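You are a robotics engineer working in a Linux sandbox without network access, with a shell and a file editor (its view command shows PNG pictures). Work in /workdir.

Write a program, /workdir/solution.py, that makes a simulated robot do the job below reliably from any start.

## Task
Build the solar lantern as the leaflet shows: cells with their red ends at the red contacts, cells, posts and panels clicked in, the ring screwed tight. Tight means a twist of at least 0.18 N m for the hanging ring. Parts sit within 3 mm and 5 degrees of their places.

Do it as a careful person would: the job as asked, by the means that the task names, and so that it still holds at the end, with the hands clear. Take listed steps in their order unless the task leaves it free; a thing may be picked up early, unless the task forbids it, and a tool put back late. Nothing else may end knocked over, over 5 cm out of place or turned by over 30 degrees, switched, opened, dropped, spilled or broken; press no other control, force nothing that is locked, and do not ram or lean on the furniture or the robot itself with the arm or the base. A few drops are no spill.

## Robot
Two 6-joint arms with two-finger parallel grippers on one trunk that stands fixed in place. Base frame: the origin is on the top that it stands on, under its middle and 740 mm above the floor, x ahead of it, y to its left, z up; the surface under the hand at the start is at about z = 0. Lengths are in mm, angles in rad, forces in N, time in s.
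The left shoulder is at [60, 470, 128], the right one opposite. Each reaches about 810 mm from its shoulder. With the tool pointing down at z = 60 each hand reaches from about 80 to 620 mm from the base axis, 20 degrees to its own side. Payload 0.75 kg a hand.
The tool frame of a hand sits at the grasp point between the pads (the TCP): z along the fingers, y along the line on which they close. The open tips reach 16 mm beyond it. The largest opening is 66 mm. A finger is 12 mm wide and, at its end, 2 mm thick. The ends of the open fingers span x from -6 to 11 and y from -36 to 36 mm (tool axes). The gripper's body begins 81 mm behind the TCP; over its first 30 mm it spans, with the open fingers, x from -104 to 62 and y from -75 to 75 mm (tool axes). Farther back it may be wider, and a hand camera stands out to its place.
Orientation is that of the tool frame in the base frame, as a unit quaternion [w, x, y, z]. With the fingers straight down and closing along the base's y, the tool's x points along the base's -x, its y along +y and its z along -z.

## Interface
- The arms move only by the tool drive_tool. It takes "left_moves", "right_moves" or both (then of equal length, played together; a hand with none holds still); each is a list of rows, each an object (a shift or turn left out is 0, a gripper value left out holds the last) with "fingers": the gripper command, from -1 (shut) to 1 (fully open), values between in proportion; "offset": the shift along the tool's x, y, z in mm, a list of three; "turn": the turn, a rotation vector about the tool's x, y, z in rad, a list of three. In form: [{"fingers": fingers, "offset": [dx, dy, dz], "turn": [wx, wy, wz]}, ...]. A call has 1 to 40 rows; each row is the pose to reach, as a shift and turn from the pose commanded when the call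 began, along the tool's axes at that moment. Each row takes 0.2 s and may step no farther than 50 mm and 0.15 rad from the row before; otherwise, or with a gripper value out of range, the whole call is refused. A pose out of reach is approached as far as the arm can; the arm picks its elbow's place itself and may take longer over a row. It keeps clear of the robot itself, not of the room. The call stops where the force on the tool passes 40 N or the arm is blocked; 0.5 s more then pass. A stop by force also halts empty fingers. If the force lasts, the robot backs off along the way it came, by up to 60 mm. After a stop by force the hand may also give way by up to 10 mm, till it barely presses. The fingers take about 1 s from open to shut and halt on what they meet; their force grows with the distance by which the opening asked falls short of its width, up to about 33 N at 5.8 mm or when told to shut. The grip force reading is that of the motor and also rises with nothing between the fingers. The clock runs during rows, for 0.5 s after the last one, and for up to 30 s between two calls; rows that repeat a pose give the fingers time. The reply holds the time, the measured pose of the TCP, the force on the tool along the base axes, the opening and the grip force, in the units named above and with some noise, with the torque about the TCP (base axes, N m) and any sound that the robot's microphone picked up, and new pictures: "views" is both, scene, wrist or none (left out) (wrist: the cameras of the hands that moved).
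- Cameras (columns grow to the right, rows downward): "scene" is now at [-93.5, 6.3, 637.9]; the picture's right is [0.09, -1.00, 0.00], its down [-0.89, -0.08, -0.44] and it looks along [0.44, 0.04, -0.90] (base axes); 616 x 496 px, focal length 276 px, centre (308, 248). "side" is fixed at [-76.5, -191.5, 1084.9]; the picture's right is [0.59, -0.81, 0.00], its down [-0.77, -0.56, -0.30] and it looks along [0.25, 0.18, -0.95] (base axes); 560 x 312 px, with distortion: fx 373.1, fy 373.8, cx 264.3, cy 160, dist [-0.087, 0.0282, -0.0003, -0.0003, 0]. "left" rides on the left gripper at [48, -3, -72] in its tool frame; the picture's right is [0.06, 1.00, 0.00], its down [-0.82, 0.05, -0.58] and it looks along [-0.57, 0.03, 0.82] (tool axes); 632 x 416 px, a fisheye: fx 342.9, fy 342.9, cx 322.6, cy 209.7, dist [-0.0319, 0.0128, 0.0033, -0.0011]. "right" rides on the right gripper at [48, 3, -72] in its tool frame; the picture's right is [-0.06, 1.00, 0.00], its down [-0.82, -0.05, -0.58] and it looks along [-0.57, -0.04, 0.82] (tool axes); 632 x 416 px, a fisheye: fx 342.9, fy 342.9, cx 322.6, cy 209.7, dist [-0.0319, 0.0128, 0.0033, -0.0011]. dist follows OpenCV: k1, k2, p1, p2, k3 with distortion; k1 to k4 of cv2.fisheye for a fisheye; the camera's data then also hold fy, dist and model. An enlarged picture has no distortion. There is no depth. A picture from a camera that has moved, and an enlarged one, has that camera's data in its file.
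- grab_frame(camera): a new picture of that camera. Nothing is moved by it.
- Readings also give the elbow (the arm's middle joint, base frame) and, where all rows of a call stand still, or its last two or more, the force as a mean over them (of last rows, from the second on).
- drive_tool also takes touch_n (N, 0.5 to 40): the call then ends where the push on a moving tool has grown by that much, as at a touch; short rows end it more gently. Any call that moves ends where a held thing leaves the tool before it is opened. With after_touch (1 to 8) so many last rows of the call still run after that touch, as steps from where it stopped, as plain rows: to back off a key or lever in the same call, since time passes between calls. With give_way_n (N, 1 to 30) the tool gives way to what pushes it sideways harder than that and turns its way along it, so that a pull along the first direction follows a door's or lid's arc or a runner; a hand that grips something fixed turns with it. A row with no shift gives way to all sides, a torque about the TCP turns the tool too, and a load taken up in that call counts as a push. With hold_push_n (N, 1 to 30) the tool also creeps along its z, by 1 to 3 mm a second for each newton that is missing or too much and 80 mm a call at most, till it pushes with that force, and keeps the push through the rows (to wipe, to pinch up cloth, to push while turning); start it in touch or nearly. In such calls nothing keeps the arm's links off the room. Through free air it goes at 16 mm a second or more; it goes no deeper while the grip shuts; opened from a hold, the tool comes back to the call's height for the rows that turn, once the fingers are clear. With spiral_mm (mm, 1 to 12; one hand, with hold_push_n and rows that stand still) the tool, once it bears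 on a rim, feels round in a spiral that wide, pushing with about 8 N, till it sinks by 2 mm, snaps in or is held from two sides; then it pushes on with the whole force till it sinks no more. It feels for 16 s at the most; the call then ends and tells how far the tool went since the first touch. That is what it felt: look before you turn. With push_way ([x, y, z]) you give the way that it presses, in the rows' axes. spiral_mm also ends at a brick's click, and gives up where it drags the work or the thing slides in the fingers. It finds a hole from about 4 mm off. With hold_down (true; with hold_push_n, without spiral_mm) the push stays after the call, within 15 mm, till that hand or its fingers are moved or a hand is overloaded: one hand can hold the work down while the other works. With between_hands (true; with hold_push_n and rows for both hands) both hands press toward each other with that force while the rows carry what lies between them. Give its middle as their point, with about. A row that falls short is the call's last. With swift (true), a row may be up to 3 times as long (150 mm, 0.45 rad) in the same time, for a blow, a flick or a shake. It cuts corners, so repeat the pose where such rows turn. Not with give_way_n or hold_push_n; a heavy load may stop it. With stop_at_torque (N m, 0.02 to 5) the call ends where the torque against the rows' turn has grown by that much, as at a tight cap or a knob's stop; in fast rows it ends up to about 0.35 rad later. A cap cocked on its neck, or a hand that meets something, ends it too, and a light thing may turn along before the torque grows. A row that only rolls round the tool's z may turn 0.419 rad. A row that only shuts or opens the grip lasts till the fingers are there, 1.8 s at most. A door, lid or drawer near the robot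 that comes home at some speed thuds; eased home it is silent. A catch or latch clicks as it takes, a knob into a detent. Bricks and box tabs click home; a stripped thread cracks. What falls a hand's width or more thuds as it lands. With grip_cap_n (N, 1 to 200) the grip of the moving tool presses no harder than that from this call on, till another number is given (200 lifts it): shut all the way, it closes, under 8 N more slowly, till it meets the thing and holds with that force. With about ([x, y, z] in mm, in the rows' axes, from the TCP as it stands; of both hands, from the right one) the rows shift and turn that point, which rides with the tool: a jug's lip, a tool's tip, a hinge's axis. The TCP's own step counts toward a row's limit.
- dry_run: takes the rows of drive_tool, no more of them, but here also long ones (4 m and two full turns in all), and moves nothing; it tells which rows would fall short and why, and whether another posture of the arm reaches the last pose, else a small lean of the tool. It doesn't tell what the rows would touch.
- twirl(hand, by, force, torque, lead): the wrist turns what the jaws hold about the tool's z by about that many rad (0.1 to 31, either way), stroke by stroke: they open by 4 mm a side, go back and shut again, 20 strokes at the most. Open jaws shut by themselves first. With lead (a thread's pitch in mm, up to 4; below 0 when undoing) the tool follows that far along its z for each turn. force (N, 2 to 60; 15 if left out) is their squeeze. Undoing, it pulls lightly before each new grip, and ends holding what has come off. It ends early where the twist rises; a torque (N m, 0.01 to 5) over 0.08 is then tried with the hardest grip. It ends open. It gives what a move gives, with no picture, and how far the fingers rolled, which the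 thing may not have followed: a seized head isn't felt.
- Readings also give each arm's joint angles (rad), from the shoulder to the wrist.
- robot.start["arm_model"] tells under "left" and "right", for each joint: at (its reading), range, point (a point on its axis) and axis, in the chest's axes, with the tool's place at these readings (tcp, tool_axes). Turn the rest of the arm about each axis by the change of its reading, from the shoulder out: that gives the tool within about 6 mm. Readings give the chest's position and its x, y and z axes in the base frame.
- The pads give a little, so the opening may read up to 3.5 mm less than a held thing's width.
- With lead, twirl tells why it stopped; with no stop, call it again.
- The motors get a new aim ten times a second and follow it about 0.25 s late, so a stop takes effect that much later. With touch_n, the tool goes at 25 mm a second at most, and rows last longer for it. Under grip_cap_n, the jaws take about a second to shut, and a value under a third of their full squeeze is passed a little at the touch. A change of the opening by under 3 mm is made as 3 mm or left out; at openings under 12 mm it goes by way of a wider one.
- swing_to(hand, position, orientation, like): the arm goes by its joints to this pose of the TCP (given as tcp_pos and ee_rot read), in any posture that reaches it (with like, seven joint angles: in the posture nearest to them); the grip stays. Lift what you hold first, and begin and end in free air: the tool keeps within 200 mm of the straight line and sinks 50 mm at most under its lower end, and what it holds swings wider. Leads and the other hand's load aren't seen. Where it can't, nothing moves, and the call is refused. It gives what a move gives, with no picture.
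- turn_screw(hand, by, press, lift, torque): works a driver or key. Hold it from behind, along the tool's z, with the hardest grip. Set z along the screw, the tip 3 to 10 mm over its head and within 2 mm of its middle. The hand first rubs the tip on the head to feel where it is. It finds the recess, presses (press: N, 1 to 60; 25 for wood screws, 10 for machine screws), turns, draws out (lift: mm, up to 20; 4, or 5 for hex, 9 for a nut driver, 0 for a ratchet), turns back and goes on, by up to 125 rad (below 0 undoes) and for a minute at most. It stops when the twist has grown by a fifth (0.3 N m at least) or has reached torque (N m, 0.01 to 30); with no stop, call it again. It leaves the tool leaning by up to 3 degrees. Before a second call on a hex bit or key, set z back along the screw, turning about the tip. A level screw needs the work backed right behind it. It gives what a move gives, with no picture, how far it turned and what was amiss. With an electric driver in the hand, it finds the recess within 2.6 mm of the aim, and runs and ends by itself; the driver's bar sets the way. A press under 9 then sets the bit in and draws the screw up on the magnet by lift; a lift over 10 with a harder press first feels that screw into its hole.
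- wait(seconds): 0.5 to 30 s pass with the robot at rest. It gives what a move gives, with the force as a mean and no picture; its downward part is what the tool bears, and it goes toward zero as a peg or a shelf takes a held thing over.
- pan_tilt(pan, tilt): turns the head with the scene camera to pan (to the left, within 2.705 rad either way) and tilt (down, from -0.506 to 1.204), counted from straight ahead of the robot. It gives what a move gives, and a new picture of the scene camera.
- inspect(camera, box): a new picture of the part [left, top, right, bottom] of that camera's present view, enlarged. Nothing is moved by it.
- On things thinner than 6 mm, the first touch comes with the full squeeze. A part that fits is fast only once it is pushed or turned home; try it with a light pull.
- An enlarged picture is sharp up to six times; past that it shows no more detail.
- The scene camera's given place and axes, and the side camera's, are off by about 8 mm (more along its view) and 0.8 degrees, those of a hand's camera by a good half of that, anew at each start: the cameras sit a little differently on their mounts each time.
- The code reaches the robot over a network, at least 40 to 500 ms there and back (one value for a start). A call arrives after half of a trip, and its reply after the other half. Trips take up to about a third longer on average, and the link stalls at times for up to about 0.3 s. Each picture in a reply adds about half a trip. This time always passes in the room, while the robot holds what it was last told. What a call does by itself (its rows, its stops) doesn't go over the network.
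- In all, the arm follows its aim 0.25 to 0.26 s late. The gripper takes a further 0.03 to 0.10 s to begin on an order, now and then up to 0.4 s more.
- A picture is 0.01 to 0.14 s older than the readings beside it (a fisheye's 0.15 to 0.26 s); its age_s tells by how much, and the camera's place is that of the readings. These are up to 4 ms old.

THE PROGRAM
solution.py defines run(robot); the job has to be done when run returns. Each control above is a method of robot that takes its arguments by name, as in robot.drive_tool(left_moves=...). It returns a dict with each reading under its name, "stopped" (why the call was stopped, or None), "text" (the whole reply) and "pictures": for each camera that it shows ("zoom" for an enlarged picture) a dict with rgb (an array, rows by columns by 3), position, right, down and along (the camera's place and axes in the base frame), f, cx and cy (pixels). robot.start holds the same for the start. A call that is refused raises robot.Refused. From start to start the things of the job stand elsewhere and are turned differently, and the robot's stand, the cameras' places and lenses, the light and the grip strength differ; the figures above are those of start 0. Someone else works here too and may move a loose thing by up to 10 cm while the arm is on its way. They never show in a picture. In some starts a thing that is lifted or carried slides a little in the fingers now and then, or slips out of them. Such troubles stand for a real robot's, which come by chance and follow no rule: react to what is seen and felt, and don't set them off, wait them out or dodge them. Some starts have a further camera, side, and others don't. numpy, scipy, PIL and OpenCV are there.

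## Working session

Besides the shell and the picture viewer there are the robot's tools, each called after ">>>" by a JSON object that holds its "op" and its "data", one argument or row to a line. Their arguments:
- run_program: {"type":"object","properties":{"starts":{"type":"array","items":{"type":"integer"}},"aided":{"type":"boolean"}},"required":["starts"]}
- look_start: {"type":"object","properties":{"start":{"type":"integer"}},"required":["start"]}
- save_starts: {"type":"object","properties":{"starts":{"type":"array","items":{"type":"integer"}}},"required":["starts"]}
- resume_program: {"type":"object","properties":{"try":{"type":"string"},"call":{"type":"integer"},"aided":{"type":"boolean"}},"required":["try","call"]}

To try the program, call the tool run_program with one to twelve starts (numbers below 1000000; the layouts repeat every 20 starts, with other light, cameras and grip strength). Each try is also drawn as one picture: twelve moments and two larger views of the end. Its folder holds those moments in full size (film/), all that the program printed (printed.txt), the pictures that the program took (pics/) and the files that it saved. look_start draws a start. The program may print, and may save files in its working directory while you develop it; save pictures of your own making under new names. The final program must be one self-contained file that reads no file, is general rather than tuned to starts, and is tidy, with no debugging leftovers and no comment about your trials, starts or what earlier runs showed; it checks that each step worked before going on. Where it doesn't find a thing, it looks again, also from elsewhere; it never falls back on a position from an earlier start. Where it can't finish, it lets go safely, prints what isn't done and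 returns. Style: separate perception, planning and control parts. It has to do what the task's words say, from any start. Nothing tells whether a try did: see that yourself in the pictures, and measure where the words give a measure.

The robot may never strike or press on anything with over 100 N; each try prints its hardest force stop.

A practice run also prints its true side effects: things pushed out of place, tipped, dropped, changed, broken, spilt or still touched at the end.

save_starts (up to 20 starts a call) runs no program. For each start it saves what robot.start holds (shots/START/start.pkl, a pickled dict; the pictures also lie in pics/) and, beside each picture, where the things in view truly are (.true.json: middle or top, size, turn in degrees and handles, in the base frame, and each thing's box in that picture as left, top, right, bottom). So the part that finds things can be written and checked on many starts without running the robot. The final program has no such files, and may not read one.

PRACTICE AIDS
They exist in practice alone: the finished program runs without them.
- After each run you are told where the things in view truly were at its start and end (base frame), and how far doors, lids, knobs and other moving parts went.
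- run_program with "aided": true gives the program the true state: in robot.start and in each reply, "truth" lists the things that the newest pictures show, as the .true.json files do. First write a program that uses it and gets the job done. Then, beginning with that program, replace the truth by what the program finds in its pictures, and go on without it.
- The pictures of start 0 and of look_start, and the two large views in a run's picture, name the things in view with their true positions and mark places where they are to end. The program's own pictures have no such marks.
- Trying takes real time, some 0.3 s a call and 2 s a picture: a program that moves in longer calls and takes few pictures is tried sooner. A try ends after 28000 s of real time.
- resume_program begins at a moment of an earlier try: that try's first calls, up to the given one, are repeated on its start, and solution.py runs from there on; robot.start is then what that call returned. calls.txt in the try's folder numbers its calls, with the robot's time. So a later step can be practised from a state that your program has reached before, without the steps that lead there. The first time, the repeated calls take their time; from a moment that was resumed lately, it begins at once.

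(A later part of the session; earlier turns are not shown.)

```bash
cd /workdir; cat src/z_dev.py; cat src/x_job.py; cat f.sh; ls runs | tail -12
```

```text
#!/bin/bash
# f.sh RUN FROM TO  : log between "=== STEP FROM " and "=== STEP TO "
awk -v a="=== STEP $2 " -v b="=== STEP $3 " 'index($0,a)&&!f{f=1;print;next} f&&index($0,b){print;exit} f{print}' /workdir/runs/$1*/log.txt | sed 's/; scene.*//; s/  */ /g; s/ [0-9]*s\]/]/; s/\[ /[/g; s/ Room//; s/refine/R/; s/droop\[[^]]*\]//' | grep -v "${4:-XXXX}" | cut -c1-${W:-190}
038_start44
038_start45
038_start46
038_start47
039_start40
039_start43
039_start44
039_start48
039_start49
039_start50
039_start51
039_start52cat: src/z_dev.py: No such file or directory
cat: src/x_job.py: No such file or directory
```

```bash
cd /workdir && cat src/d_find.py
```

```text
# ---------------------------------------------------------------- perception: cameras and their calibration

TABLE_GREY = np.array([135.0, 140.0, 142.0])


def camera_pose(picture):
    return Pose(picture["position"], from_axes(picture["right"], picture["down"], picture["along"]))


class Camera:
    """One of the robot's cameras, with its colours balanced on the bare table."""

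    def __init__(self, link, name, body):
        self.link, self.name, self.body = link, name, body
        self.whole = View(link.robot.start["pictures"][name], body)
        self.gain = np.ones(3)

    def balance(self, around, others):
        view = self.view()
        points = np.array(around) * [1, 1, 0] + np.vstack([circle(r, 0) for r in (80, 95, 110)])
        pixels = view.project(points)
        bare = view.inside(pixels, 3) & (cast(others, self.body.pose.p, view.rays(pixels))[3] < 0)
        if bare.sum() > 10:
            self.gain = self.gain * TABLE_GREY / np.median(view.colours(pixels[bare])[:, 0], axis=0)

    def view(self, points=None, margin=12):
        """A new picture, enlarged to the given points if that shows them better."""
        box = None
        if points is not None:
            size = np.array([self.whole.width, self.whole.height])
            pixels = np.clip(self.whole.project(points), 0, size)
            middle, half = (pixels.min(0) + pixels.max(0)) / 2, np.maximum(np.ptp(pixels, axis=0) / 2 + margin, 40)
            box = np.r_[np.maximum(middle - half, 0), np.minimum(middle + half, size)].astype(int)
        if box is None or max(box[2:] - box[:2]) > 440:
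            picture = self.link.call("grab_frame", camera=self.name)["pictures"][self.name]
        else:
            picture = self.link.call("inspect", camera=self.name, box=box.tolist())["pictures"]["zoom"]
        return View(dict(picture, rgb=picture["rgb"] * self.gain), self.body)


def corners_of(bodies):
    return np.vstack([body.pose(body.shape.vertices) for body in bodies])


@dataclass
class Sighting:
    """A landmark's pose in a camera's frame; hand is None for the scene camera."""
    hand: object
    q: np.ndarray
    landmark: Body
    seen: Pose
    whitening: np.ndarray


class Calibration:
    """Finds the joints' offsets and the cameras' mounts from sightings of things that lie flat."""

    def __init__(self, hands, scene):
        self.hands, self.scene = hands, scene
        self.given = [hand.mount for hand in hands] + [scene.local]
        self.values = np.zeros(30)
        self.apply(self.values)
        self.sightings, self.tips = [], []

    def add(self, hand, view, landmark, others):
        """Fit a landmark that is closely placed already, and keep what the view says of it."""
        fit = Fit({landmark: spread(30, 30, 4, 4)}, others)
        before = fit.state()
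        fit.refine([(view, [landmark])], 0.8)
        covariance = fit.covariance + np.diag(spread(0.25, 0.35, 0.2, 0.08) ** 2)
        self.sightings.append(Sighting(hand, hand and hand.q, landmark, view.camera.pose.inv() @ landmark.pose,
                                       np.linalg.cholesky(np.linalg.inv(covariance)).T))
        fit.restore(before)

    def add_fingers(self, hand):
        """Keep where the hand's camera, as it is mounted now, sees the fingertips."""
        tips = FINGERTIP + [[0, s * WIDEST / 2, 0] for s in SIDES]
        self.tips.append((hand, tips, hand.camera.local.inv()(tips)))

    def apply(self, values):
        for hand, given, own in zip(self.hands, self.given, values[:24].reshape(2, 12)):
            hand.offsets, hand.camera.local = own[:6], given.nudged(own[6:])
            hand.update(hand.q, hand.width)
        self.scene.local = self.given[2].nudged(values[24:30])

    def solve(self):
        """Returns each sighting's miss, in standard deviations."""
        landmarks = list({s.landmark: None for s in self.sightings})
        starts = [flat(*part.pose.p[:2], part.kind.rest, part.pose.yaw) for part in landmarks]
        arm = np.r_[np.full(6, 0.04), spread(4, 5, 0.5, 0.5)]
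        scale = np.r_[arm, arm, spread(8, 14, 0.9, 0.9), np.tile([60, 60, 0.3], len(starts))]

        def misses(scaled):
            values = scaled * scale
            self.apply(values)
            for landmark, start, (x, y, yaw) in zip(landmarks, starts, values[30:].reshape(-1, 3)):
                landmark.place(start.nudged([x, y, 0, 0, 0, yaw]))
            rows = []
            for s in self.sightings:
                eye = s.hand.pose_at(s.q) @ s.hand.camera.local if s.hand else self.scene.pose
                rows.append(s.whitening @ s.landmark.pose.twist_to(eye @ s.seen))
            rows += [(hand.camera.local(seen) - tips).ravel() / 0.3 for hand, tips, seen in self.tips]
            return np.concatenate(rows + [scaled])

        result = least_squares(misses, np.r_[self.values, np.zeros(3 * len(starts))] / scale,
                               loss="soft_l1", f_scale=2.0, max_nfev=20, ftol=1e-3)
        rest = misses(result.x)
        self.values = (result.x * scale)[:30]
        return np.linalg.norm(rest[:6 * len(self.sightings)].reshape(-1, 6), axis=1) / np.sqrt(6)


# ---------------------------------------------------------------- perception: finding things


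class Part(Body):
    def __init__(self, kind, pose):
        super().__init__(kind.shape, pose)
        self.kind = kind


def likeness(tones, wanted):
    """From 0 to 1, how like the wanted tones these are."""
    chroma = 0.13 + 0.3 * np.linalg.norm(wanted[..., 1:], axis=-1)
    miss = tones - wanted
    brightness = np.where(miss[..., 0] < 0, 0.42, 0.3)     # shadows darken
    return np.exp(-0.5 * ((miss[..., 0] / brightness) ** 2 + (miss[..., 1:] ** 2).sum(-1) / chroma ** 2))


def filling(view, body, others):
    """How well the colours inside a body's outline match its paints."""
    pixels = view.project(body.pose(body.shape.vertices))
    low, high = np.maximum(pixels.min(0), 0), np.minimum(pixels.max(0), [view.width - 1, view.height - 1])
    if (high - low).min() < 3:
        return 0.0
    grid = np.stack(np.meshgrid(*np.linspace(low, high, 36).T), -1).reshape(-1, 2)
    eye, rays = view.camera.pose.p, view.rays(grid)
    depth, wanted, spreads, met = cast([body] + [b for b in others if b is not body], eye, rays)
    shown = (met == 0) & (eye[2] + depth * rays[:, 2] > body.shape.rack)
    if shown.sum() < 10:
        return 0.0
    seen, wanted = tone(view.colours(grid[shown])[:, 0]), wanted[shown]
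    even = np.abs(seen[:, 0] - wanted[:, 0] - np.median(seen[:, 0] - wanted[:, 0])) < 0.15 * spreads[shown]
    return float(likeness(seen, wanted).mean() * (0.4 + 0.6 * even.mean()))


def in_workspace(points):
    return (points[..., 0] > -60) & (points[..., 0] < 620) & (np.abs(points[..., 1]) < 480)


def yaw_variants(body, angles):
    """Twists that turn a body about the vertical."""
    return [(body, np.r_[0, 0, 0, body.pose.R[2] * np.radians(a)]) for a in angles if a]


def redness(view, part, pose):
    """How red the picture is where the part's red pieces would be."""
    pieces = [solid.vertices.mean(0) for solid in part.shape.solids if solid.paint in ("red", "rust")]
    return tone(view.colours(view.project(pose(pieces)))[:, 0])[:, 1].mean()


def sweep(view, kind, rest, others):
    """Slide a kind's outline, turned every way, over each patch of a view that has its colour and no known body.

    Returns (score, pose) of the likeliest places."""
    middle = rest(kind.shape.centre * [1, 1, 0] + [0, 0, np.median(kind.shape.skin[:, 2])])
    grid = np.stack(np.meshgrid(np.arange(0, view.width, 4), np.arange(0, view.height, 4)), -1).reshape(-1, 2)
    colour = likeness(tone(view.colours(grid)[:, 0]), tone(0.85 * np.array(PAINTS[kind.key][:3])))
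    grid = grid[(colour > 0.3) & in_workspace(view.on_level(grid, middle[2]))]
    grid = grid[cast(others, view.camera.pose.p, view.rays(grid))[3] < 0]
    patches, counts = np.unique(grid // (4 * SLIDE), axis=0, return_counts=True)
    period = np.clip(kind.period if rest.lean < 1 else 180, 1, 180)
    step = np.clip(900 / np.ptp(rest(kind.shape.vertices), axis=0)[:2].max(), 6, 23)
    found = []
    for anchor in (patches[counts > 3] + 0.5) * 4 * SLIDE:
        for yaw in np.linspace(-period / 2, period / 2, int(period / step) + 1, endpoint=False):
            def lying_at(pixel):
                return Pose(view.on_level(pixel, middle[2])[0] - rot_z(yaw) @ middle, rot_z(yaw)) @ rest

            trial = Body(kind.shape, lying_at(anchor))
            for score, shift in Fit({trial: spread()}, []).shifts(view, [trial], 2 * SLIDE, 3)[1]:
                if np.abs(grid - (anchor + shift)).max(1).min() < 14:
                    found.append((score, lying_at(anchor + shift)))
    return found


def confirm(view, part, others, doubt=0.7):
    """Fit a part that lies within some millimetres of where it is placed; returns how well it matches."""
    def refined(play):
        return Fit({part: standing(part, 10, doubt, 15)}, others).refine([(view, [part])], play)

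    refined(6.0)
    if part.kind.period > 180:
        part.local = max([part.local, part.local @ flat(0, 0, 0, 180)], key=lambda pose: redness(view, part, pose))
    return refined(2.0).support()[0] * np.sqrt(filling(view, part, others))


def standing(part, across, height, yaw, lean=0.3):
    """How far a part that rests on something level may be from where it is believed to be."""
    level = spread(across, height, lean, yaw * (part.kind.period > 0)).reshape(2, 3)
    return np.sqrt(level ** 2 @ part.pose.R ** 2).ravel() + np.radians([0, 0, 0, part.kind.wobble, 0, 0])


def facing(views, body):
    """The view that shows a body nearest to its middle."""
    return min(views, key=lambda view: np.linalg.norm(view.project(body.centre) - [view.width / 2, view.height / 2]))


def overlap(a, b):
    return min(one.shape.clearance(one.pose.inv()(two.pose(two.shape.skin))).min() for one, two in ((a, b), (b, a))) < 2


def candidates(views, kind, rest, others, doubt, count):
    """The likeliest places of a kind of part that rests in a certain way, as (match, part)."""
    places = [(score, pose, view) for view in views for score, pose in sweep(view, kind, rest, others)]
    tried = []
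    for _, pose, view in sorted(places, key=lambda entry: -entry[0]):
        part = Part(kind, pose)
        if (len(tried) < count and view.inside(view.project(corners_of([part]))).mean() > 0.7
                and all(np.linalg.norm(part.centre - other.centre) > (20 if match > 0.55 else 4) for match, other in tried)):
            tried.append((confirm(view, part, others, doubt), part))
    return tried


def find_parts(views, kinds, others, doubt=0.7, toppled=False):
    """Look for one part for each entry of kinds; returns those that were found."""
    found, missing = [], list(kinds)
    for _ in range(2):
        tried = [entry for kind in dict.fromkeys(missing) for rest in [flat(0, 0, kind.rest)] + kind.falls * toppled
                 for entry in candidates(views, kind, rest, others + found, doubt, 4 + 2 * missing.count(kind))]
        for match, part in sorted(tried, key=lambda entry: -entry[0]):
            if match > part.kind.match and part.kind in missing and not any(overlap(part, other) for other in found):
                missing.remove(part.kind)
                found.append(part)
    return found
```

```bash
cd /workdir && cat z_dev.py; cat x_job.py; cat build.py; cat ed.py; cat off.py
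```

```text
import pickle,io,os,time,base64,zlib,traceback,types
from PIL import Image
np.set_printoptions(precision=2,suppress=True,linewidth=220)
class DEV: quiet=0; calls=0; n=0; depth=0; link=None; truth=None; snaps=True; t0=time.time(); keep=False
def LOG(*a):
    t=DEV.link.reply.get('clock',0) if DEV.link else 0
    with open('log.txt','a') as f: print(f'[{DEV.calls} {t:.0f}s]'+' '*DEV.depth,*a,file=f)
def tw(t): return ' '.join(f'{x:.1f}' for x in t[:3])+' |'+' '.join(f'{x:.1f}' for x in np.degrees(t[3:6]))
def ps(p): return f'({p.p[0]:.1f},{p.p[1]:.1f},{p.p[2]:.1f} y{p.yaw:.1f} l{p.lean:.1f})'
def nm(b):
    if hasattr(b,'kind'): return b.kind.name
    for h in (DEV.link.hands if DEV.link else []):
        if b is h.tool: return h.side+'.tool'
        if b is h.camera: return h.side+'.cam'
        if b is h.pinch: return 'pinch'
        if b in h.fingers: return 'finger'
    return 'scene' if b.shape is None else 'body'
def SNAP(view,bodies,others,label=''):
    DEV.n+=1
    if not DEV.snaps: return DEV.n
    os.makedirs('o',exist_ok=True)
    im=np.clip(view.rgb,0,255).astype(np.uint8).copy()
    for b in bodies:
        o=Outline(view,b,others,5)
        if not len(o): continue
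        o.search(3); w=o.match(1.4)[1]
        for p,x in zip(o.pixels,w): cv2.circle(im,(int(p[0]*16),int(p[1]*16)),14,(0,0,255) if x>.5 else (255,0,255),-1,cv2.LINE_AA,4)
    cv2.putText(im,f'{DEV.n} c{DEV.calls} {label}',(4,18),0,.6,(255,128,0),2)
    Image.fromarray(im).save(f'o/{DEV.n:04d}.jpg',quality=88); return DEV.n
def report(fit,sights,what):
    ns=[SNAP(v,bs,fit.others,what) for v,bs in sights[-2:]]
    bodies=list(dict.fromkeys(b for _,bs in sights for b in bs))
    sup=', '.join(f'{nm(b)} {fit.support([b])[0]:.2f}/{fit.support([b])[1]:.0f}' for b in bodies)
    LOG(what,ns,sup,';','; '.join(f'{nm(n)} {tw(d)}' for n,d in zip(fit.nodes,fit.drift().reshape(-1,6))))
def hush(fn,after=None):
    def w(*a,**k):
        DEV.quiet+=1
        try: r=fn(*a,**k)
        finally: DEV.quiet-=1
        if after and not DEV.quiet: after(r,*a,**k)
        return r
    return w
Fit.refine=hush(Fit.refine,lambda r,s,sights,*a,**k:report(s,sights,'refine'))
Fit.acquire=hush(Fit.acquire,lambda r,s,v,bs,*a,**k:report(s,[(v,bs)],'acquire'))
find_parts=hush(find_parts,lambda r,vs,kinds,others,*a,**k:LOG('found',len(r),'of',len(kinds),[SNAP(v,r,others+r,'find') for v in vs],'; '.join(nm(p)+ps(p.pose) for p in r)))
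_call=Link.call
def call(self,name,**k):
    DEV.link=self; r=_call(self,name,**k); DEV.calls+=1
    if r.get('truth'): DEV.truth=r['truth']
    extra=[l for l in r['text'].split('\n') if l and not l.startswith(('left_','right_','chest','head','clock','taken')) and 'joints allow' not in l and 'cy of its own' not in l]
    if r.get('stopped') or extra: LOG('CALL',name,r.get('stopped'),extra)
    return r
Link.call=call
def fmt(x):
    if isinstance(x,Pose): return ps(x)
    if isinstance(x,Body): return nm(x)
    if isinstance(x,Hand): return x.side
    if isinstance(x,Kind): return x.name
    if isinstance(x,(float,np.floating)): return f'{x:.2f}'
    if isinstance(x,(list,tuple)): return '['+','.join(fmt(y) for y in x[:6])+']'
    if isinstance(x,(np.ndarray,int,str,bool,np.bool_)) or x is None: return str(x)
    return type(x).__name__
def trace(cls,name,after=None):
    fn=getattr(cls,name)
    def w(self,*a,**k):
        head=' '.join([name,*[fmt(x) for x in a if not isinstance(x,np.ndarray)]])
        if cls is not Arm: LOG('>',head)
        DEV.depth+=1
        try: r=fn(self,*a,**k)
        except Setback as e: LOG('!',name,e); raise
        finally: DEV.depth-=1
        x=after(self,r,*a,**k) if after else None
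        if r is not None or x: LOG('<',head if cls is Arm else name,'' if r is None else fmt(r),x or '')
        return r
    setattr(cls,name,w)
def _persist(o):
    if isinstance(o,type) and globals().get(o.__name__) is o and o.__module__==Pose.__module__: return ('g',o.__name__)
    if isinstance(o,Kind): return ('g',next(n for n,v in globals().items() if v is o))
    if isinstance(o,Shape):
        for n,v in globals().items():
            if isinstance(v,Kind) and v.shape is o: return ('s',n)
    if DEV.link and o is DEV.link.robot: return ('r',)
def SAVE(name,obj):
    with open(name,'wb') as f:
        p=pickle.Pickler(f); p.persistent_id=_persist; p.dump(obj)
def LOAD(data,robot=None):
    u=pickle.Unpickler(io.BytesIO(data)); u.persistent_load=lambda i: robot if i[0]=='r' else globals()[i[1]] if i[0]=='g' else globals()[i[1]].shape
    return u.load()
def _slim(self):
    rgb=np.clip(self.rgb if getattr(self,'keep',0) else self.rgb[:8,:8],0,255).astype(np.uint8); f=io.BytesIO(); Image.fromarray(rgb).save(f,'JPEG',quality=97,subsampling=0)
    return dict(vars(self),gradients={},halved=None,smooth=None,rgb=f.getvalue())
def _fat(self,d):
    vars(self).update(d); self.rgb=np.array(Image.open(io.BytesIO(self.rgb)) if isinstance(self.rgb,bytes) else self.rgb).astype(np.float32); self.smooth=cv2.GaussianBlur(self.rgb,(0,0),0.7)
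View.__getstate__=_slim; View.__setstate__=_fat
Link.__getstate__=lambda s: dict(vars(s),reply={k:v for k,v in s.reply.items() if k!='pictures'})
def TRUTH(parts):
    T=DEV.truth or []; T=T['things'] if isinstance(T,dict) else T; out=[]
    for p in parts:
        c=[x for x in T if p.kind.name.split()[-1].lower() in x['name'].lower()]
        if c:
            x=min(c,key=lambda x:np.linalg.norm(p.centre-x['centre'])); out.append(f"{nm(p)} {p.centre-x['centre']} y{wrap(p.pose.yaw-x['yaw'],p.kind.period or 1):.1f}")
    LOG('truth:','; '.join(out))
def _st(s):
    h=s.hand; r=s.link.reply; x=f"F{np.array(r[h.side+'_force'])} w{h.width:.1f}"
    return x+(f' load{ps(DEV.bench.base.pose.inv()@h.load.pose)}' if h.load and DEV.bench.base and DEV.bench.base is not h.load and abs(h.load.pose.p[1])<140 else '')
def _miss(s,goal): return 'miss '+str(s.hand.tool.pose.p-goal.p)+str(np.degrees(rotvec(s.hand.tool.pose.R@goal.R.T)))+' '+_st(s)
trace(Arm,'travel',lambda s,r,room,goal:_miss(s,goal))
trace(Arm,'slide',lambda s,r,goal,*a,**k:_miss(s,goal))
trace(Arm,'dip',lambda s,r,goal,point,h:f'miss {s.hand.tool.pose(point)-goal(point)} droop{s.droop[3:5]*1e3} '+_st(s))
for n in('press','relax','roll'): trace(Arm,n,lambda s,r,*a,**k:_st(s))
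for n in list(vars(Builder)):
    if not n.startswith('_') and n not in ('build','rise','tight','clicks_due','draw_out','stand_lantern','over','height'): trace(Builder,n)
for n in ('locate','check_grip','check_pane','find_lantern','survey','search'): trace(Bench,n)
_solve=Calibration.solve
def solve(s):
    r=_solve(s); DEV.cal=r; return r
Calibration.solve=solve
confirm=hush(confirm,lambda r,v,p,*a,**k:LOG('confirm',nm(p),f'{r:.2f}'))
_track=Bench.track; _merit=Fit.merit
def merit(s,view):
    DEV.sups.append((s,s.support(view=view),s.drift()[:6])); return _merit(s,view)
DEV.sups=[]; Fit.merit=merit
def KEEP(name,bench,views,*a):
    os.makedirs('k',exist_ok=True)
    for v in views: v.keep=True
    SAVE(f'k/{DEV.calls:04d}_{name}.pkl',(bench,*a))
    for v in views: v.keep=False
def track(s,views,bodies,frame,*a,**k):
    KEEP('track_'+nm(bodies[0]).split()[-1],s,views,views,bodies,frame,*a)
    before=frame.local; DEV.sups=[]; DEV.quiet+=1
    try: r=_track(s,views,bodies,frame,*a,**k)
    finally: DEV.quiet-=1
    hs={}
    for f,c,d in DEV.sups: hs.setdefault(f,[]).append(f'{c[0]:.2f}/{c[1]:.0f}')
    LOG('track',nm(bodies[0]),[SNAP(v,bodies,s.everything(),'track') for v in views],' | '.join(' '.join(h) for h in hs.values()),'WIDE' if r!=DEV.sups[0][1][0] else '','=>',tw(before.twist_to(frame.local)))
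    return r
Bench.track=track
_fl=Bench.fit_lantern
def fit_lantern(s,sights,play,free):
    if free: KEEP('sight',s,[v for v,_ in sights],sights,play,free)
    return _fl(s,sights,play,free)
Bench.fit_lantern=fit_lantern
def TT(*names):
    T=DEV.truth or []; T=T['things'] if isinstance(T,dict) else T; B=[x for x in T if 'base' in x['name']]
    if not B: return
    B=flat(*B[0]['centre'][:2],0,B[0]['yaw']); f=lambda x:B.inv()(x['centre'])[:2]
    LOG('TRUE base',ps(B),'; '.join(f"{x['name']} {f(x).round(0)} z{x['foot_top_z'][0]} y{wrap(x['yaw']-B.yaw):.0f} t{x['tilt']}" for x in T if names[0] in x['name'] and np.abs(f(x)).max()<60))
STATE=None; STOP=18
class Stop(Exception): pass
_install,_recover,_prepare=Builder.install,Builder.recover,Bench.prepare
def install(job,kind,seat):
    if not job.setbacks: SAVE(f'state{job.done}.pkl',(job,DEV.calls))
    if job.done>=STOP: raise Stop
    LOG('=== STEP',job.done,'call',DEV.calls,'real',round(time.time()-DEV.t0),'setbacks',job.setbacks)
    _install(job,kind,seat); LOG('clicks',job.bench.link.clicks); TT(kind.name.split()[-1].lower())
def recover(job):
    SAVE(f'state{job.done}r{job.setbacks}.pkl',(job,DEV.calls)); LOG(f'=== STEP {job.done}r{job.setbacks} call',DEV.calls); _recover(job)
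def prepare(b,n):
    try: _prepare(b,n)
    finally: LOG('cal',getattr(DEV,'cal',None))
    TRUTH(b.parts)
Builder.install,Builder.recover,Bench.prepare=install,recover,prepare
def run(robot):
    if STATE: job,DEV.calls=LOAD(zlib.decompress(base64.b85decode(STATE)),robot); DEV.bench=job.bench; DEV.link=job.bench.link
    else: DEV.bench=Bench(robot); job=Builder(DEV.bench)
    try:
        job.build(); job.finish(); job.bench.scene.view(corners_of(job.bench.lantern())); TT('')
    except Stop: pass
    except Exception: LOG(traceback.format_exc()); print(traceback.format_exc()[-400:])
    print('done',job.done,'unheard',job.unheard); LOG('end call',DEV.calls,'real',round(time.time()-DEV.t0))
import glob,sys,base64,zlib,re,pickletools
src=''.join(open(f).read() for f in sorted(glob.glob('/workdir/src/[a-y]_*.py')))
for extra in sys.argv[1:]:
    if '=' in extra: src+='\n'+extra+'\n'
    elif ':' in extra:
        run,step=extra.split(':'); d=glob.glob(f'/workdir/runs/{run}*')[0]
        src+='\nSTATE='+repr(base64.b85encode(zlib.compress(open(f'{d}/state{step}.pkl','rb').read())))+'\n'
        print(d,[l for l in open(d+'/log.txt') if f'=== STEP {step} ' in l or 'end call' in l])
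    else: src+='\n\n'+open('/workdir/'+extra).read()
open('/workdir/solution.py','w').write(src)
compile(src,'solution.py','exec'); print(len(src.splitlines()),'lines')
def sub(p,old,new,n=1):
    s=open('/workdir/src/'+p).read(); assert s.count(old)>=1,(p,old[:60]); assert n!=1 or s.count(old)==1,(p,'multi',old[:60]); open('/workdir/src/'+p,'w').write(s.replace(old,new))
def between(p,a,b,new):
    s=open('/workdir/src/'+p).read(); i=s.index(a); j=s.index(b,i) if b else len(s); open('/workdir/src/'+p,'w').write(s[:i]+new+s[j:])
"""offline: exec this, then job=state('019',15)"""
import sys,os,glob; sys.path.insert(0,'/workdir')
exec(open('/workdir/dev.py').read())
_keep=(Fit.refine,Fit.acquire,find_parts)
exec(open('/workdir/z_dev.py').read()); Fit.refine,Fit.acquire,find_parts=_keep
def state(run,n):
    d=glob.glob(f'/workdir/runs/{run}*')[0]
    class U(pickle.Unpickler):
        def find_class(s,m,name): return globals()[name] if name in globals() and 'numpy' not in m else super().find_class(m,name)
    u=U(open(f'{d}/state{n}.pkl','rb')); u.persistent_load=lambda i: None if i[0]=='r' else globals()[i[1]] if i[0]=='g' else globals()[i[1]].shape
    return u.load()[0]
def snap(path):
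    class U(pickle.Unpickler):
        def find_class(s,m,name): return globals()[name] if name in globals() and 'numpy' not in m else super().find_class(m,name)
    u=U(open(path,'rb')); u.persistent_load=lambda i: None if i[0]=='r' else globals()[i[1]] if i[0]=='g' else globals()[i[1]].shape
    return u.load()
Bench.track=_track; Fit.merit=_merit; Bench.fit_lantern=_fl
```

```bash
cd /workdir && W=170 ./f.sh 039_start43 15 16 | cut -c1-170 | tail -90
```

```text
[820] < relax F[-2.5 7.8 -6. ] w6.7 load(-0.6,4.1,163.1 y36.8 l2.6)
[823] < roll -3.14 -0.06 F[-0.1 0.9 0.4] w50.4 load(0.4,5.1,165.1 y-143.6 l1.8)
[825] < press 4 9.31 F[-3.3 8.7 -0.2] w6.8 load(1.4,6.1,164.9 y-143.1 l2.0)
[826] < roll 0.80 0.11 F[-0.3 1.1 6.3] w6.8 load(2.0,5.0,164.9 y171.6 l1.4)
[827] < roll 0.80 0.11 F[-1.8 4.8 3.7] w6.8 load(1.4,3.8,164.7 y125.6 l1.3)
[828] < roll 0.80 0.05 F[-1.9 2.7 6.5] w6.8 load(1.4,3.8,164.8 y79.4 l1.9)
[829] < roll 0.75 0.06 F[-3.5 10.8 1.1] w6.8 load(1.4,4.7,164.8 y36.9 l2.4)
[830] < relax F[-3.9 11.3 -5.6] w6.8 load(0.7,4.6,164.6 y36.9 l2.8)
[833] < roll -3.14 -0.09 F[0.7 0.5 0.1] w50.3 load(1.8,5.0,167.0 y-143.6 l1.8)
[835] < press 4 10.75 F[-3.2 10.2 1.1] w6.8 load(1.0,6.5,166.9 y-143.3 l1.6)
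[836] < roll 0.80 0.10 F[0. 0.2 6.5] w6.8 load(2.2,6.4,166.6 y171.2 l0.7)
[837] < roll 0.80 0.10 F[0.6 -1.7 7.9] w6.8 load(1.6,5.9,166.3 y125.6 l1.0)
[838] < roll 0.80 0.09 F[-0.5 -0.1 7.6] w6.8 load(1.1,5.8,166.2 y79.5 l2.2)
[839] < roll 0.75 0.09 F[-3.6 11.1 0.4] w6.8 load(0.5,6.3,166.1 y36.7 l3.1)
[840] < relax F[-0.4 2. -0.2] w6.8 load(0.3,6.1,166.2 y36.7 l3.3)
[843] < roll -3.14 -0.09 F[-1.7 8.2 -4.7] w50.4 load(0.0,6.7,168.4 y-143.9 l1.7)
[845] < press 4 10.77 F[-2.8 10.4 -0.2] w7.0 load(0.2,6.0,168.7 y-143.7 l1.5)
[846] < roll 0.80 0.10 F[-2.8 8.6 0.7] w7.0 load(0.2,6.6,168.5 y170.8 l0.2)
[847] < roll 0.80 0.10 F[-1.7 5.3 1.9] w7.0 load(0.5,7.1,168.4 y125.2 l1.4)
[848] < roll 0.80 0.10 F[-1.5 1.8 3.4] w7.0 load(1.3,7.5,168.2 y79.4 l2.6)
[849] < roll 0.75 0.13 F[2.1 -3.4 5.9] w6.9 load(1.8,7.1,168.1 y36.4 l3.3)
[850] < relax F[-1.3 5.4 -6.5] w6.9 load(1.7,7.1,168.1 y36.4 l3.4)
[853] < roll -3.14 -0.06 F[0.3 -0.2 -0.3] w49.7 load(3.3,8.2,171.8 y-144.3 l2.1)
[855] < press 4 11.67 F[-2.8 11.3 -0.8] w6.8 load(3.5,8.4,171.4 y-143.9 l1.9)
[856] < roll 0.80 0.14 F[-2.8 7. 2.4] w6.8 load(4.1,6.7,171.5 y170.3 l0.4)
[857] < roll 0.80 0.12 F[-0.7 -1.6 8.2] w6.8 load(4.2,6.2,171.7 y124.8 l1.0)
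[858] < roll 0.80 0.12 F[-2.2 4.4 4.3] w6.8 load(3.2,6.3,171.9 y78.8 l2.5)
[859] < roll 0.74 0.14 F[-2. 2.3 4.9] w6.8 load(3.3,7.3,172.0 y36.7 l3.4)
[860] < relax F[-1.6 10.5 -7.8] w6.8 load(1.8,7.3,172.0 y36.7 l3.7)
[863] < roll -3.14 -0.04 F[-1.3 5. -2.1] w49.7 load(3.8,8.3,176.6 y-143.9 l2.2)
[865] ! press the ring slipped out of the fingers
[865] ! screw the ring slipped out of the fingers
[865] ! fasten the ring slipped out of the fingers
[865] ! install the ring slipped out of the fingers
[865] === STEP 15r1 call 865
[865] > recover
[865] > withdraw left
[866] < travel (340.0,423.0,240.0 y170.5 l180.0) miss [0.86 -2.63 -1.52][0.04 0.01 -0.48] F[5.9 -3. 3. ] w0.0
[866] > withdraw right
[866] > find_lantern
[867] track deck [253] 0.74/417 | 0.74/421 | 0.74/417 => 1.6 8.5 -0.1 |-0.0 0.0 -2.4
[867] > survey
[870] confirm solar panel 0.94
[870] confirm solar panel 0.90
[870] confirm ring 0.00
[870] found 0 of 1 [254, 255, 256] 
[871] confirm ring 0.59
[871] confirm ring 0.59
[871] confirm ring 0.59
[871] confirm ring 0.59
[871] confirm ring 0.60
[871] confirm ring 0.58
[871] confirm ring 0.58
[871] confirm ring 0.59
[871] confirm ring 0.59
[871] confirm ring 0.59
[871] confirm ring 0.25
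[871] confirm ring 0.09
[871] confirm ring 0.21
[871] confirm ring 0.20
[871] confirm ring 0.14
[871] confirm ring 0.18
[871] confirm ring 0.60
[871] confirm ring 0.60
[871] === STEP 15 call 871 real 1335 setbacks 1
[871] > install ring (0.0,0.0,154.0 y0.0 l0.0)
[871] > regrip ring
[871] > grasp ring Grasp
[872] < travel (211.8,26.6,240.6 y126.6 l179.8) miss [-0.18 -1.18 0.64][0.18 -0.02 0.09] F[-3.1 10.7 -5.5] w0.0
[873] > locate left ring
[876] track ring [257, 258] 0.71/213 0.92/97 | 0.86/193 0.93/83 | 0.85/180 0.91/83 | 0.71/172 0.92/96 WIDE => -1.1 -0.4 -5.9 |-0.0 0.5 1.1
[876] < locate 6.03 
[878] < slide (212.4,26.5,209.7 y127.7 l179.6) miss [0.82 -1.07 -0.01][-0.36 0.02 -0.19] F[3.3 -11.4 3.2] w20.0
[879] < slide (212.5,26.4,189.7 y127.7 l179.6) miss [0.09 0.34 1.7 ][-0.1 0.12 0.08] F[1.8 -3.2 -0.8] w20.0
[880] < slide (212.5,26.4,189.7 y127.7 l179.6) miss [-0. -0.65 -0.71][-0.03 -0.04 -0.04] F[-0.9 4.9 -0.2] w20.0
[881] < regrip left 
[881] > fasten left (-1.5,-0.0,29.3 y0.0 l180.0)
[881] > screw left
[882] < press 4 4.97 F[-0.6 4.7 1.5] w3.7 load(1.3,1.0,148.4 y-137.6 l0.2)
[883] < roll 0.80 0.16 F[0.3 -1.1 5.9] w3.7 load(1.5,1.0,148.3 y177.2 l0.1)
[884] < roll 0.80 0.21 F[-0.3 -2. 5.8] w3.7 load(1.3,1.4,148.3 y131.5 l0.1)
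[885] < press 16 15.46 F[-2.5 8.3 12.8] w3.7 load(0.1,1.3,148.1 y131.4 l0.3)
[886] < roll 0.80 0.62 F[-0.4 0.1 17.9] w3.9 load(-0.8,2.8,148.0 y87.2 l0.6)
[887] < relax F[-0.9 3. -3. ] w3.9 load(-1.0,2.9,148.2 y87.3 l0.9)
[887] > let_go left base (0.0,0.0,148.2 y87.3 l0.0)
[889] < slide (214.3,25.9,229.1 y-7.4 l179.0) miss [0.17 -0.35 1.2 ][-0.28 -0.09 0.03] F[-3.6 10.8 -5.4] w15.8
[890] > secure ring
[890] clicks 6
[890] TRUE base (220.0,28.0,0.0 y-99.0 l0.0) 
[890] === STEP 16 call 890 real 1378 setbacks 0
```

```bash
cd /workdir && for r in runs/03[89]_start*; do echo -n "$(basename $r): "; grep -a "< roll 0\.\|< press" $r/log.txt | grep -a -B6 -A0 "roll" | grep -a "roll" | tail -7 | sed 's/.*< roll //; s/ F.*//' | tr '\n' '|'; echo; done; W=170 ./f.sh 039_start44 15 16 | grep -a -A200 "> screw" | grep -a "press\|relax\|3.14" | cut -c1-120 | head -50
```

```text
038_start40: 
038_start41: 0.80 0.09|0.80 0.11|0.80 0.13|0.74 0.13|0.80 0.18|0.80 0.32|0.49 0.44|
038_start42: 0.80 0.11|0.73 0.09|0.80 0.24|0.73 0.36|0.25 0.38|0.14 0.35|0.27 0.63|
038_start43: 
038_start44: 
038_start45: 0.80 0.10|0.80 0.12|0.80 0.11|0.73 0.15|0.80 0.19|0.80 0.29|0.51 0.51|
038_start46: 0.80 0.13|0.80 0.12|0.80 0.16|0.74 0.17|0.80 0.15|0.80 0.31|0.56 0.44|
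038_start47: 0.80 0.14|0.80 0.14|0.73 0.14|0.80 0.20|0.80 0.35|0.41 0.40|0.18 0.55|
039_start40: 0.80 0.11|0.80 0.14|0.75 0.15|0.80 0.15|0.80 0.23|0.80 0.38|0.25 0.46|
039_start43: 0.80 0.14|0.80 0.12|0.80 0.12|0.74 0.14|0.80 0.16|0.80 0.21|0.80 0.62|
039_start44: 0.80 0.13|0.80 0.12|0.80 0.13|0.74 0.09|0.80 0.22|0.80 0.27|0.70 0.56|
039_start48: 0.80 0.13|0.80 0.17|0.74 0.16|0.80 0.24|0.80 0.34|0.44 0.43|0.10 0.46|
039_start49: 0.80 0.13|0.80 0.15|0.80 0.10|0.74 0.07|0.80 0.17|0.80 0.24|0.75 0.42|
039_start50: 0.80 0.11|0.80 0.15|0.80 0.14|0.74 0.12|0.80 0.18|0.80 0.33|0.40 0.45|
039_start51: 0.80 0.13|0.80 0.16|0.75 0.15|0.80 0.18|0.80 0.26|0.74 0.41|0.16 0.43|
039_start52: 0.80 0.11|0.80 0.12|0.80 0.10|0.73 0.14|0.80 0.13|0.80 0.22|0.80 0.45|
[929] < press 4 7.39 F[0.2 1.1 7.3] w3.8 load(0.4,0.1,153.7 y145.0 l0.0)
[938] < relax F[-0.9 -3.3 -3.7] w3.8 load(1.6,3.5,153.6 y177.8 l3.8)
[941] < roll -3.14 -0.09 F[0. 0.5 -0.2] w50.0 load(-1.4,3.7,154.4 y-1.9 l11.7)
[943] < press 4 6.36 F[-1.6 -4.2 4.5] w7.0 load(-0.9,2.2,154.3 y-1.5 l11.5)
[948] < relax F[-0.1 3. 0.3] w6.5 load(2.6,5.7,152.1 y177.2 l3.9)
[951] < roll -3.14 -0.06 F[-0.8 -3.8 -1.8] w49.4 load(-0.0,6.3,152.5 y-2.7 l11.3)
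[953] < press 4 8.22 F[-1.8 -6.7 4.4] w4.6 load(-0.9,3.9,153.4 y-2.5 l11.4)
[958] < relax F[0.6 2.9 -0.1] w3.5 load(7.6,8.0,152.1 y176.6 l3.9)
[961] < roll -3.14 -0.05 F[1.3 4.8 1.8] w49.7 load(4.6,9.0,152.9 y-3.2 l10.5)
[963] < press 4 5.91 F[-0.5 -3.8 4.5] w6.5 load(3.3,7.2,152.5 y-2.5 l10.6)
[968] < relax F[2.5 5.8 4. ] w6.2 load(7.2,9.0,150.8 y176.4 l4.2)
[971] < roll -3.14 -0.09 F[-0.1 0.6 -0.3] w49.7 load(4.2,10.0,151.6 y-3.6 l10.3)
[973] < press 4 8.72 F[-1.9 -8.3 1.9] w6.2 load(4.9,8.8,151.5 y-3.2 l9.8)
[978] < relax F[0.5 -0.1 0.3] w3.8 load(10.4,9.9,151.7 y176.9 l4.9)
[981] < roll -3.14 -0.08 F[-0.2 0.8 -0.6] w50.2 load(7.0,10.8,151.9 y-2.9 l9.6)
[983] < press 4 6.42 F[-0.5 -3.1 5.6] w6.8 load(7.9,9.0,151.8 y-2.7 l9.1)
[988] < relax F[-0.1 -0.3 0.6] w6.5 load(9.6,8.9,151.2 y176.9 l5.1)
[991] < roll -3.14 -0.07 F[-2. -6. -2.6] w50.5 load(6.4,9.7,151.9 y-3.0 l9.2)
[993] < press 4 6.75 F[-1.7 -5.8 3. ] w4.6 load(5.8,8.3,152.7 y-2.6 l9.2)
[998] < relax F[0.4 4.6 0.1] w3.8 load(12.5,10.2,151.3 y176.4 l5.7)
[1001] < roll -3.14 -0.09 F[0.1 -2.5 -0.9] w50.5 load(9.5,10.9,151.9 y-3.5 l8.4)
[1003] < press 4 7.01 F[-1.5 -6. 3.3] w5.7 load(8.6,10.2,151.8 y-3.2 l8.4)
[1008] < relax F[0.9 5.5 1.8] w4.3 load(13.6,10.0,151.4 y175.7 l5.8)
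[1011] < roll -3.14 -0.02 F[-1.7 -6.1 -2.6] w50.0 load(11.5,10.9,151.7 y-4.1 l7.7)
[1013] < press 4 10.03 F[-1.8 -9.4 3. ] w4.1 load(9.3,11.7,151.6 y-4.0 l8.1)
[1018] < relax F[0.4 0.8 -0.8] w3.8 load(15.6,11.3,151.0 y176.0 l6.3)
[1021] < roll -3.14 -0.06 F[0.7 4.6 1.5] w50.5 load(10.7,12.8,151.3 y-4.0 l7.8)
[1023] < press 4 7.45 F[-2.2 -7. 1.3] w4.3 load(10.2,11.7,151.2 y-3.8 l7.8)
[1028] < relax F[2.4 5.7 2.4] w4.1 load(15.5,11.7,150.7 y175.8 l6.4)
[1031] < roll -3.14 -0.07 F[-0.1 0. -0.2] w49.7 load(12.6,12.2,150.8 y-4.0 l7.2)
[1033] < press 4 7.58 F[-1. -6.6 3.6] w5.7 load(12.5,11.5,150.7 y-3.6 l7.0)
[1038] < relax F[1.5 3.2 1.3] w4.3 load(16.8,11.6,150.7 y176.0 l6.8)
[1041] < roll -3.14 -0.09 F[0. 1.7 0.5] w49.7 load(13.3,13.1,150.7 y-4.1 l6.8)
[1043] < press 4 7.96 F[-2.8 -6.9 2.8] w4.1 load(13.2,13.5,150.6 y-3.7 l6.8)
[1045] < press 24 28.72 F[1.4 4.7 28.3] w4.1 load(14.0,15.0,150.4 y-49.2 l8.3)
[1048] < relax F[3.3 9.6 4.3] w3.8 load(18.3,15.5,150.1 y-134.6 l9.0)
```

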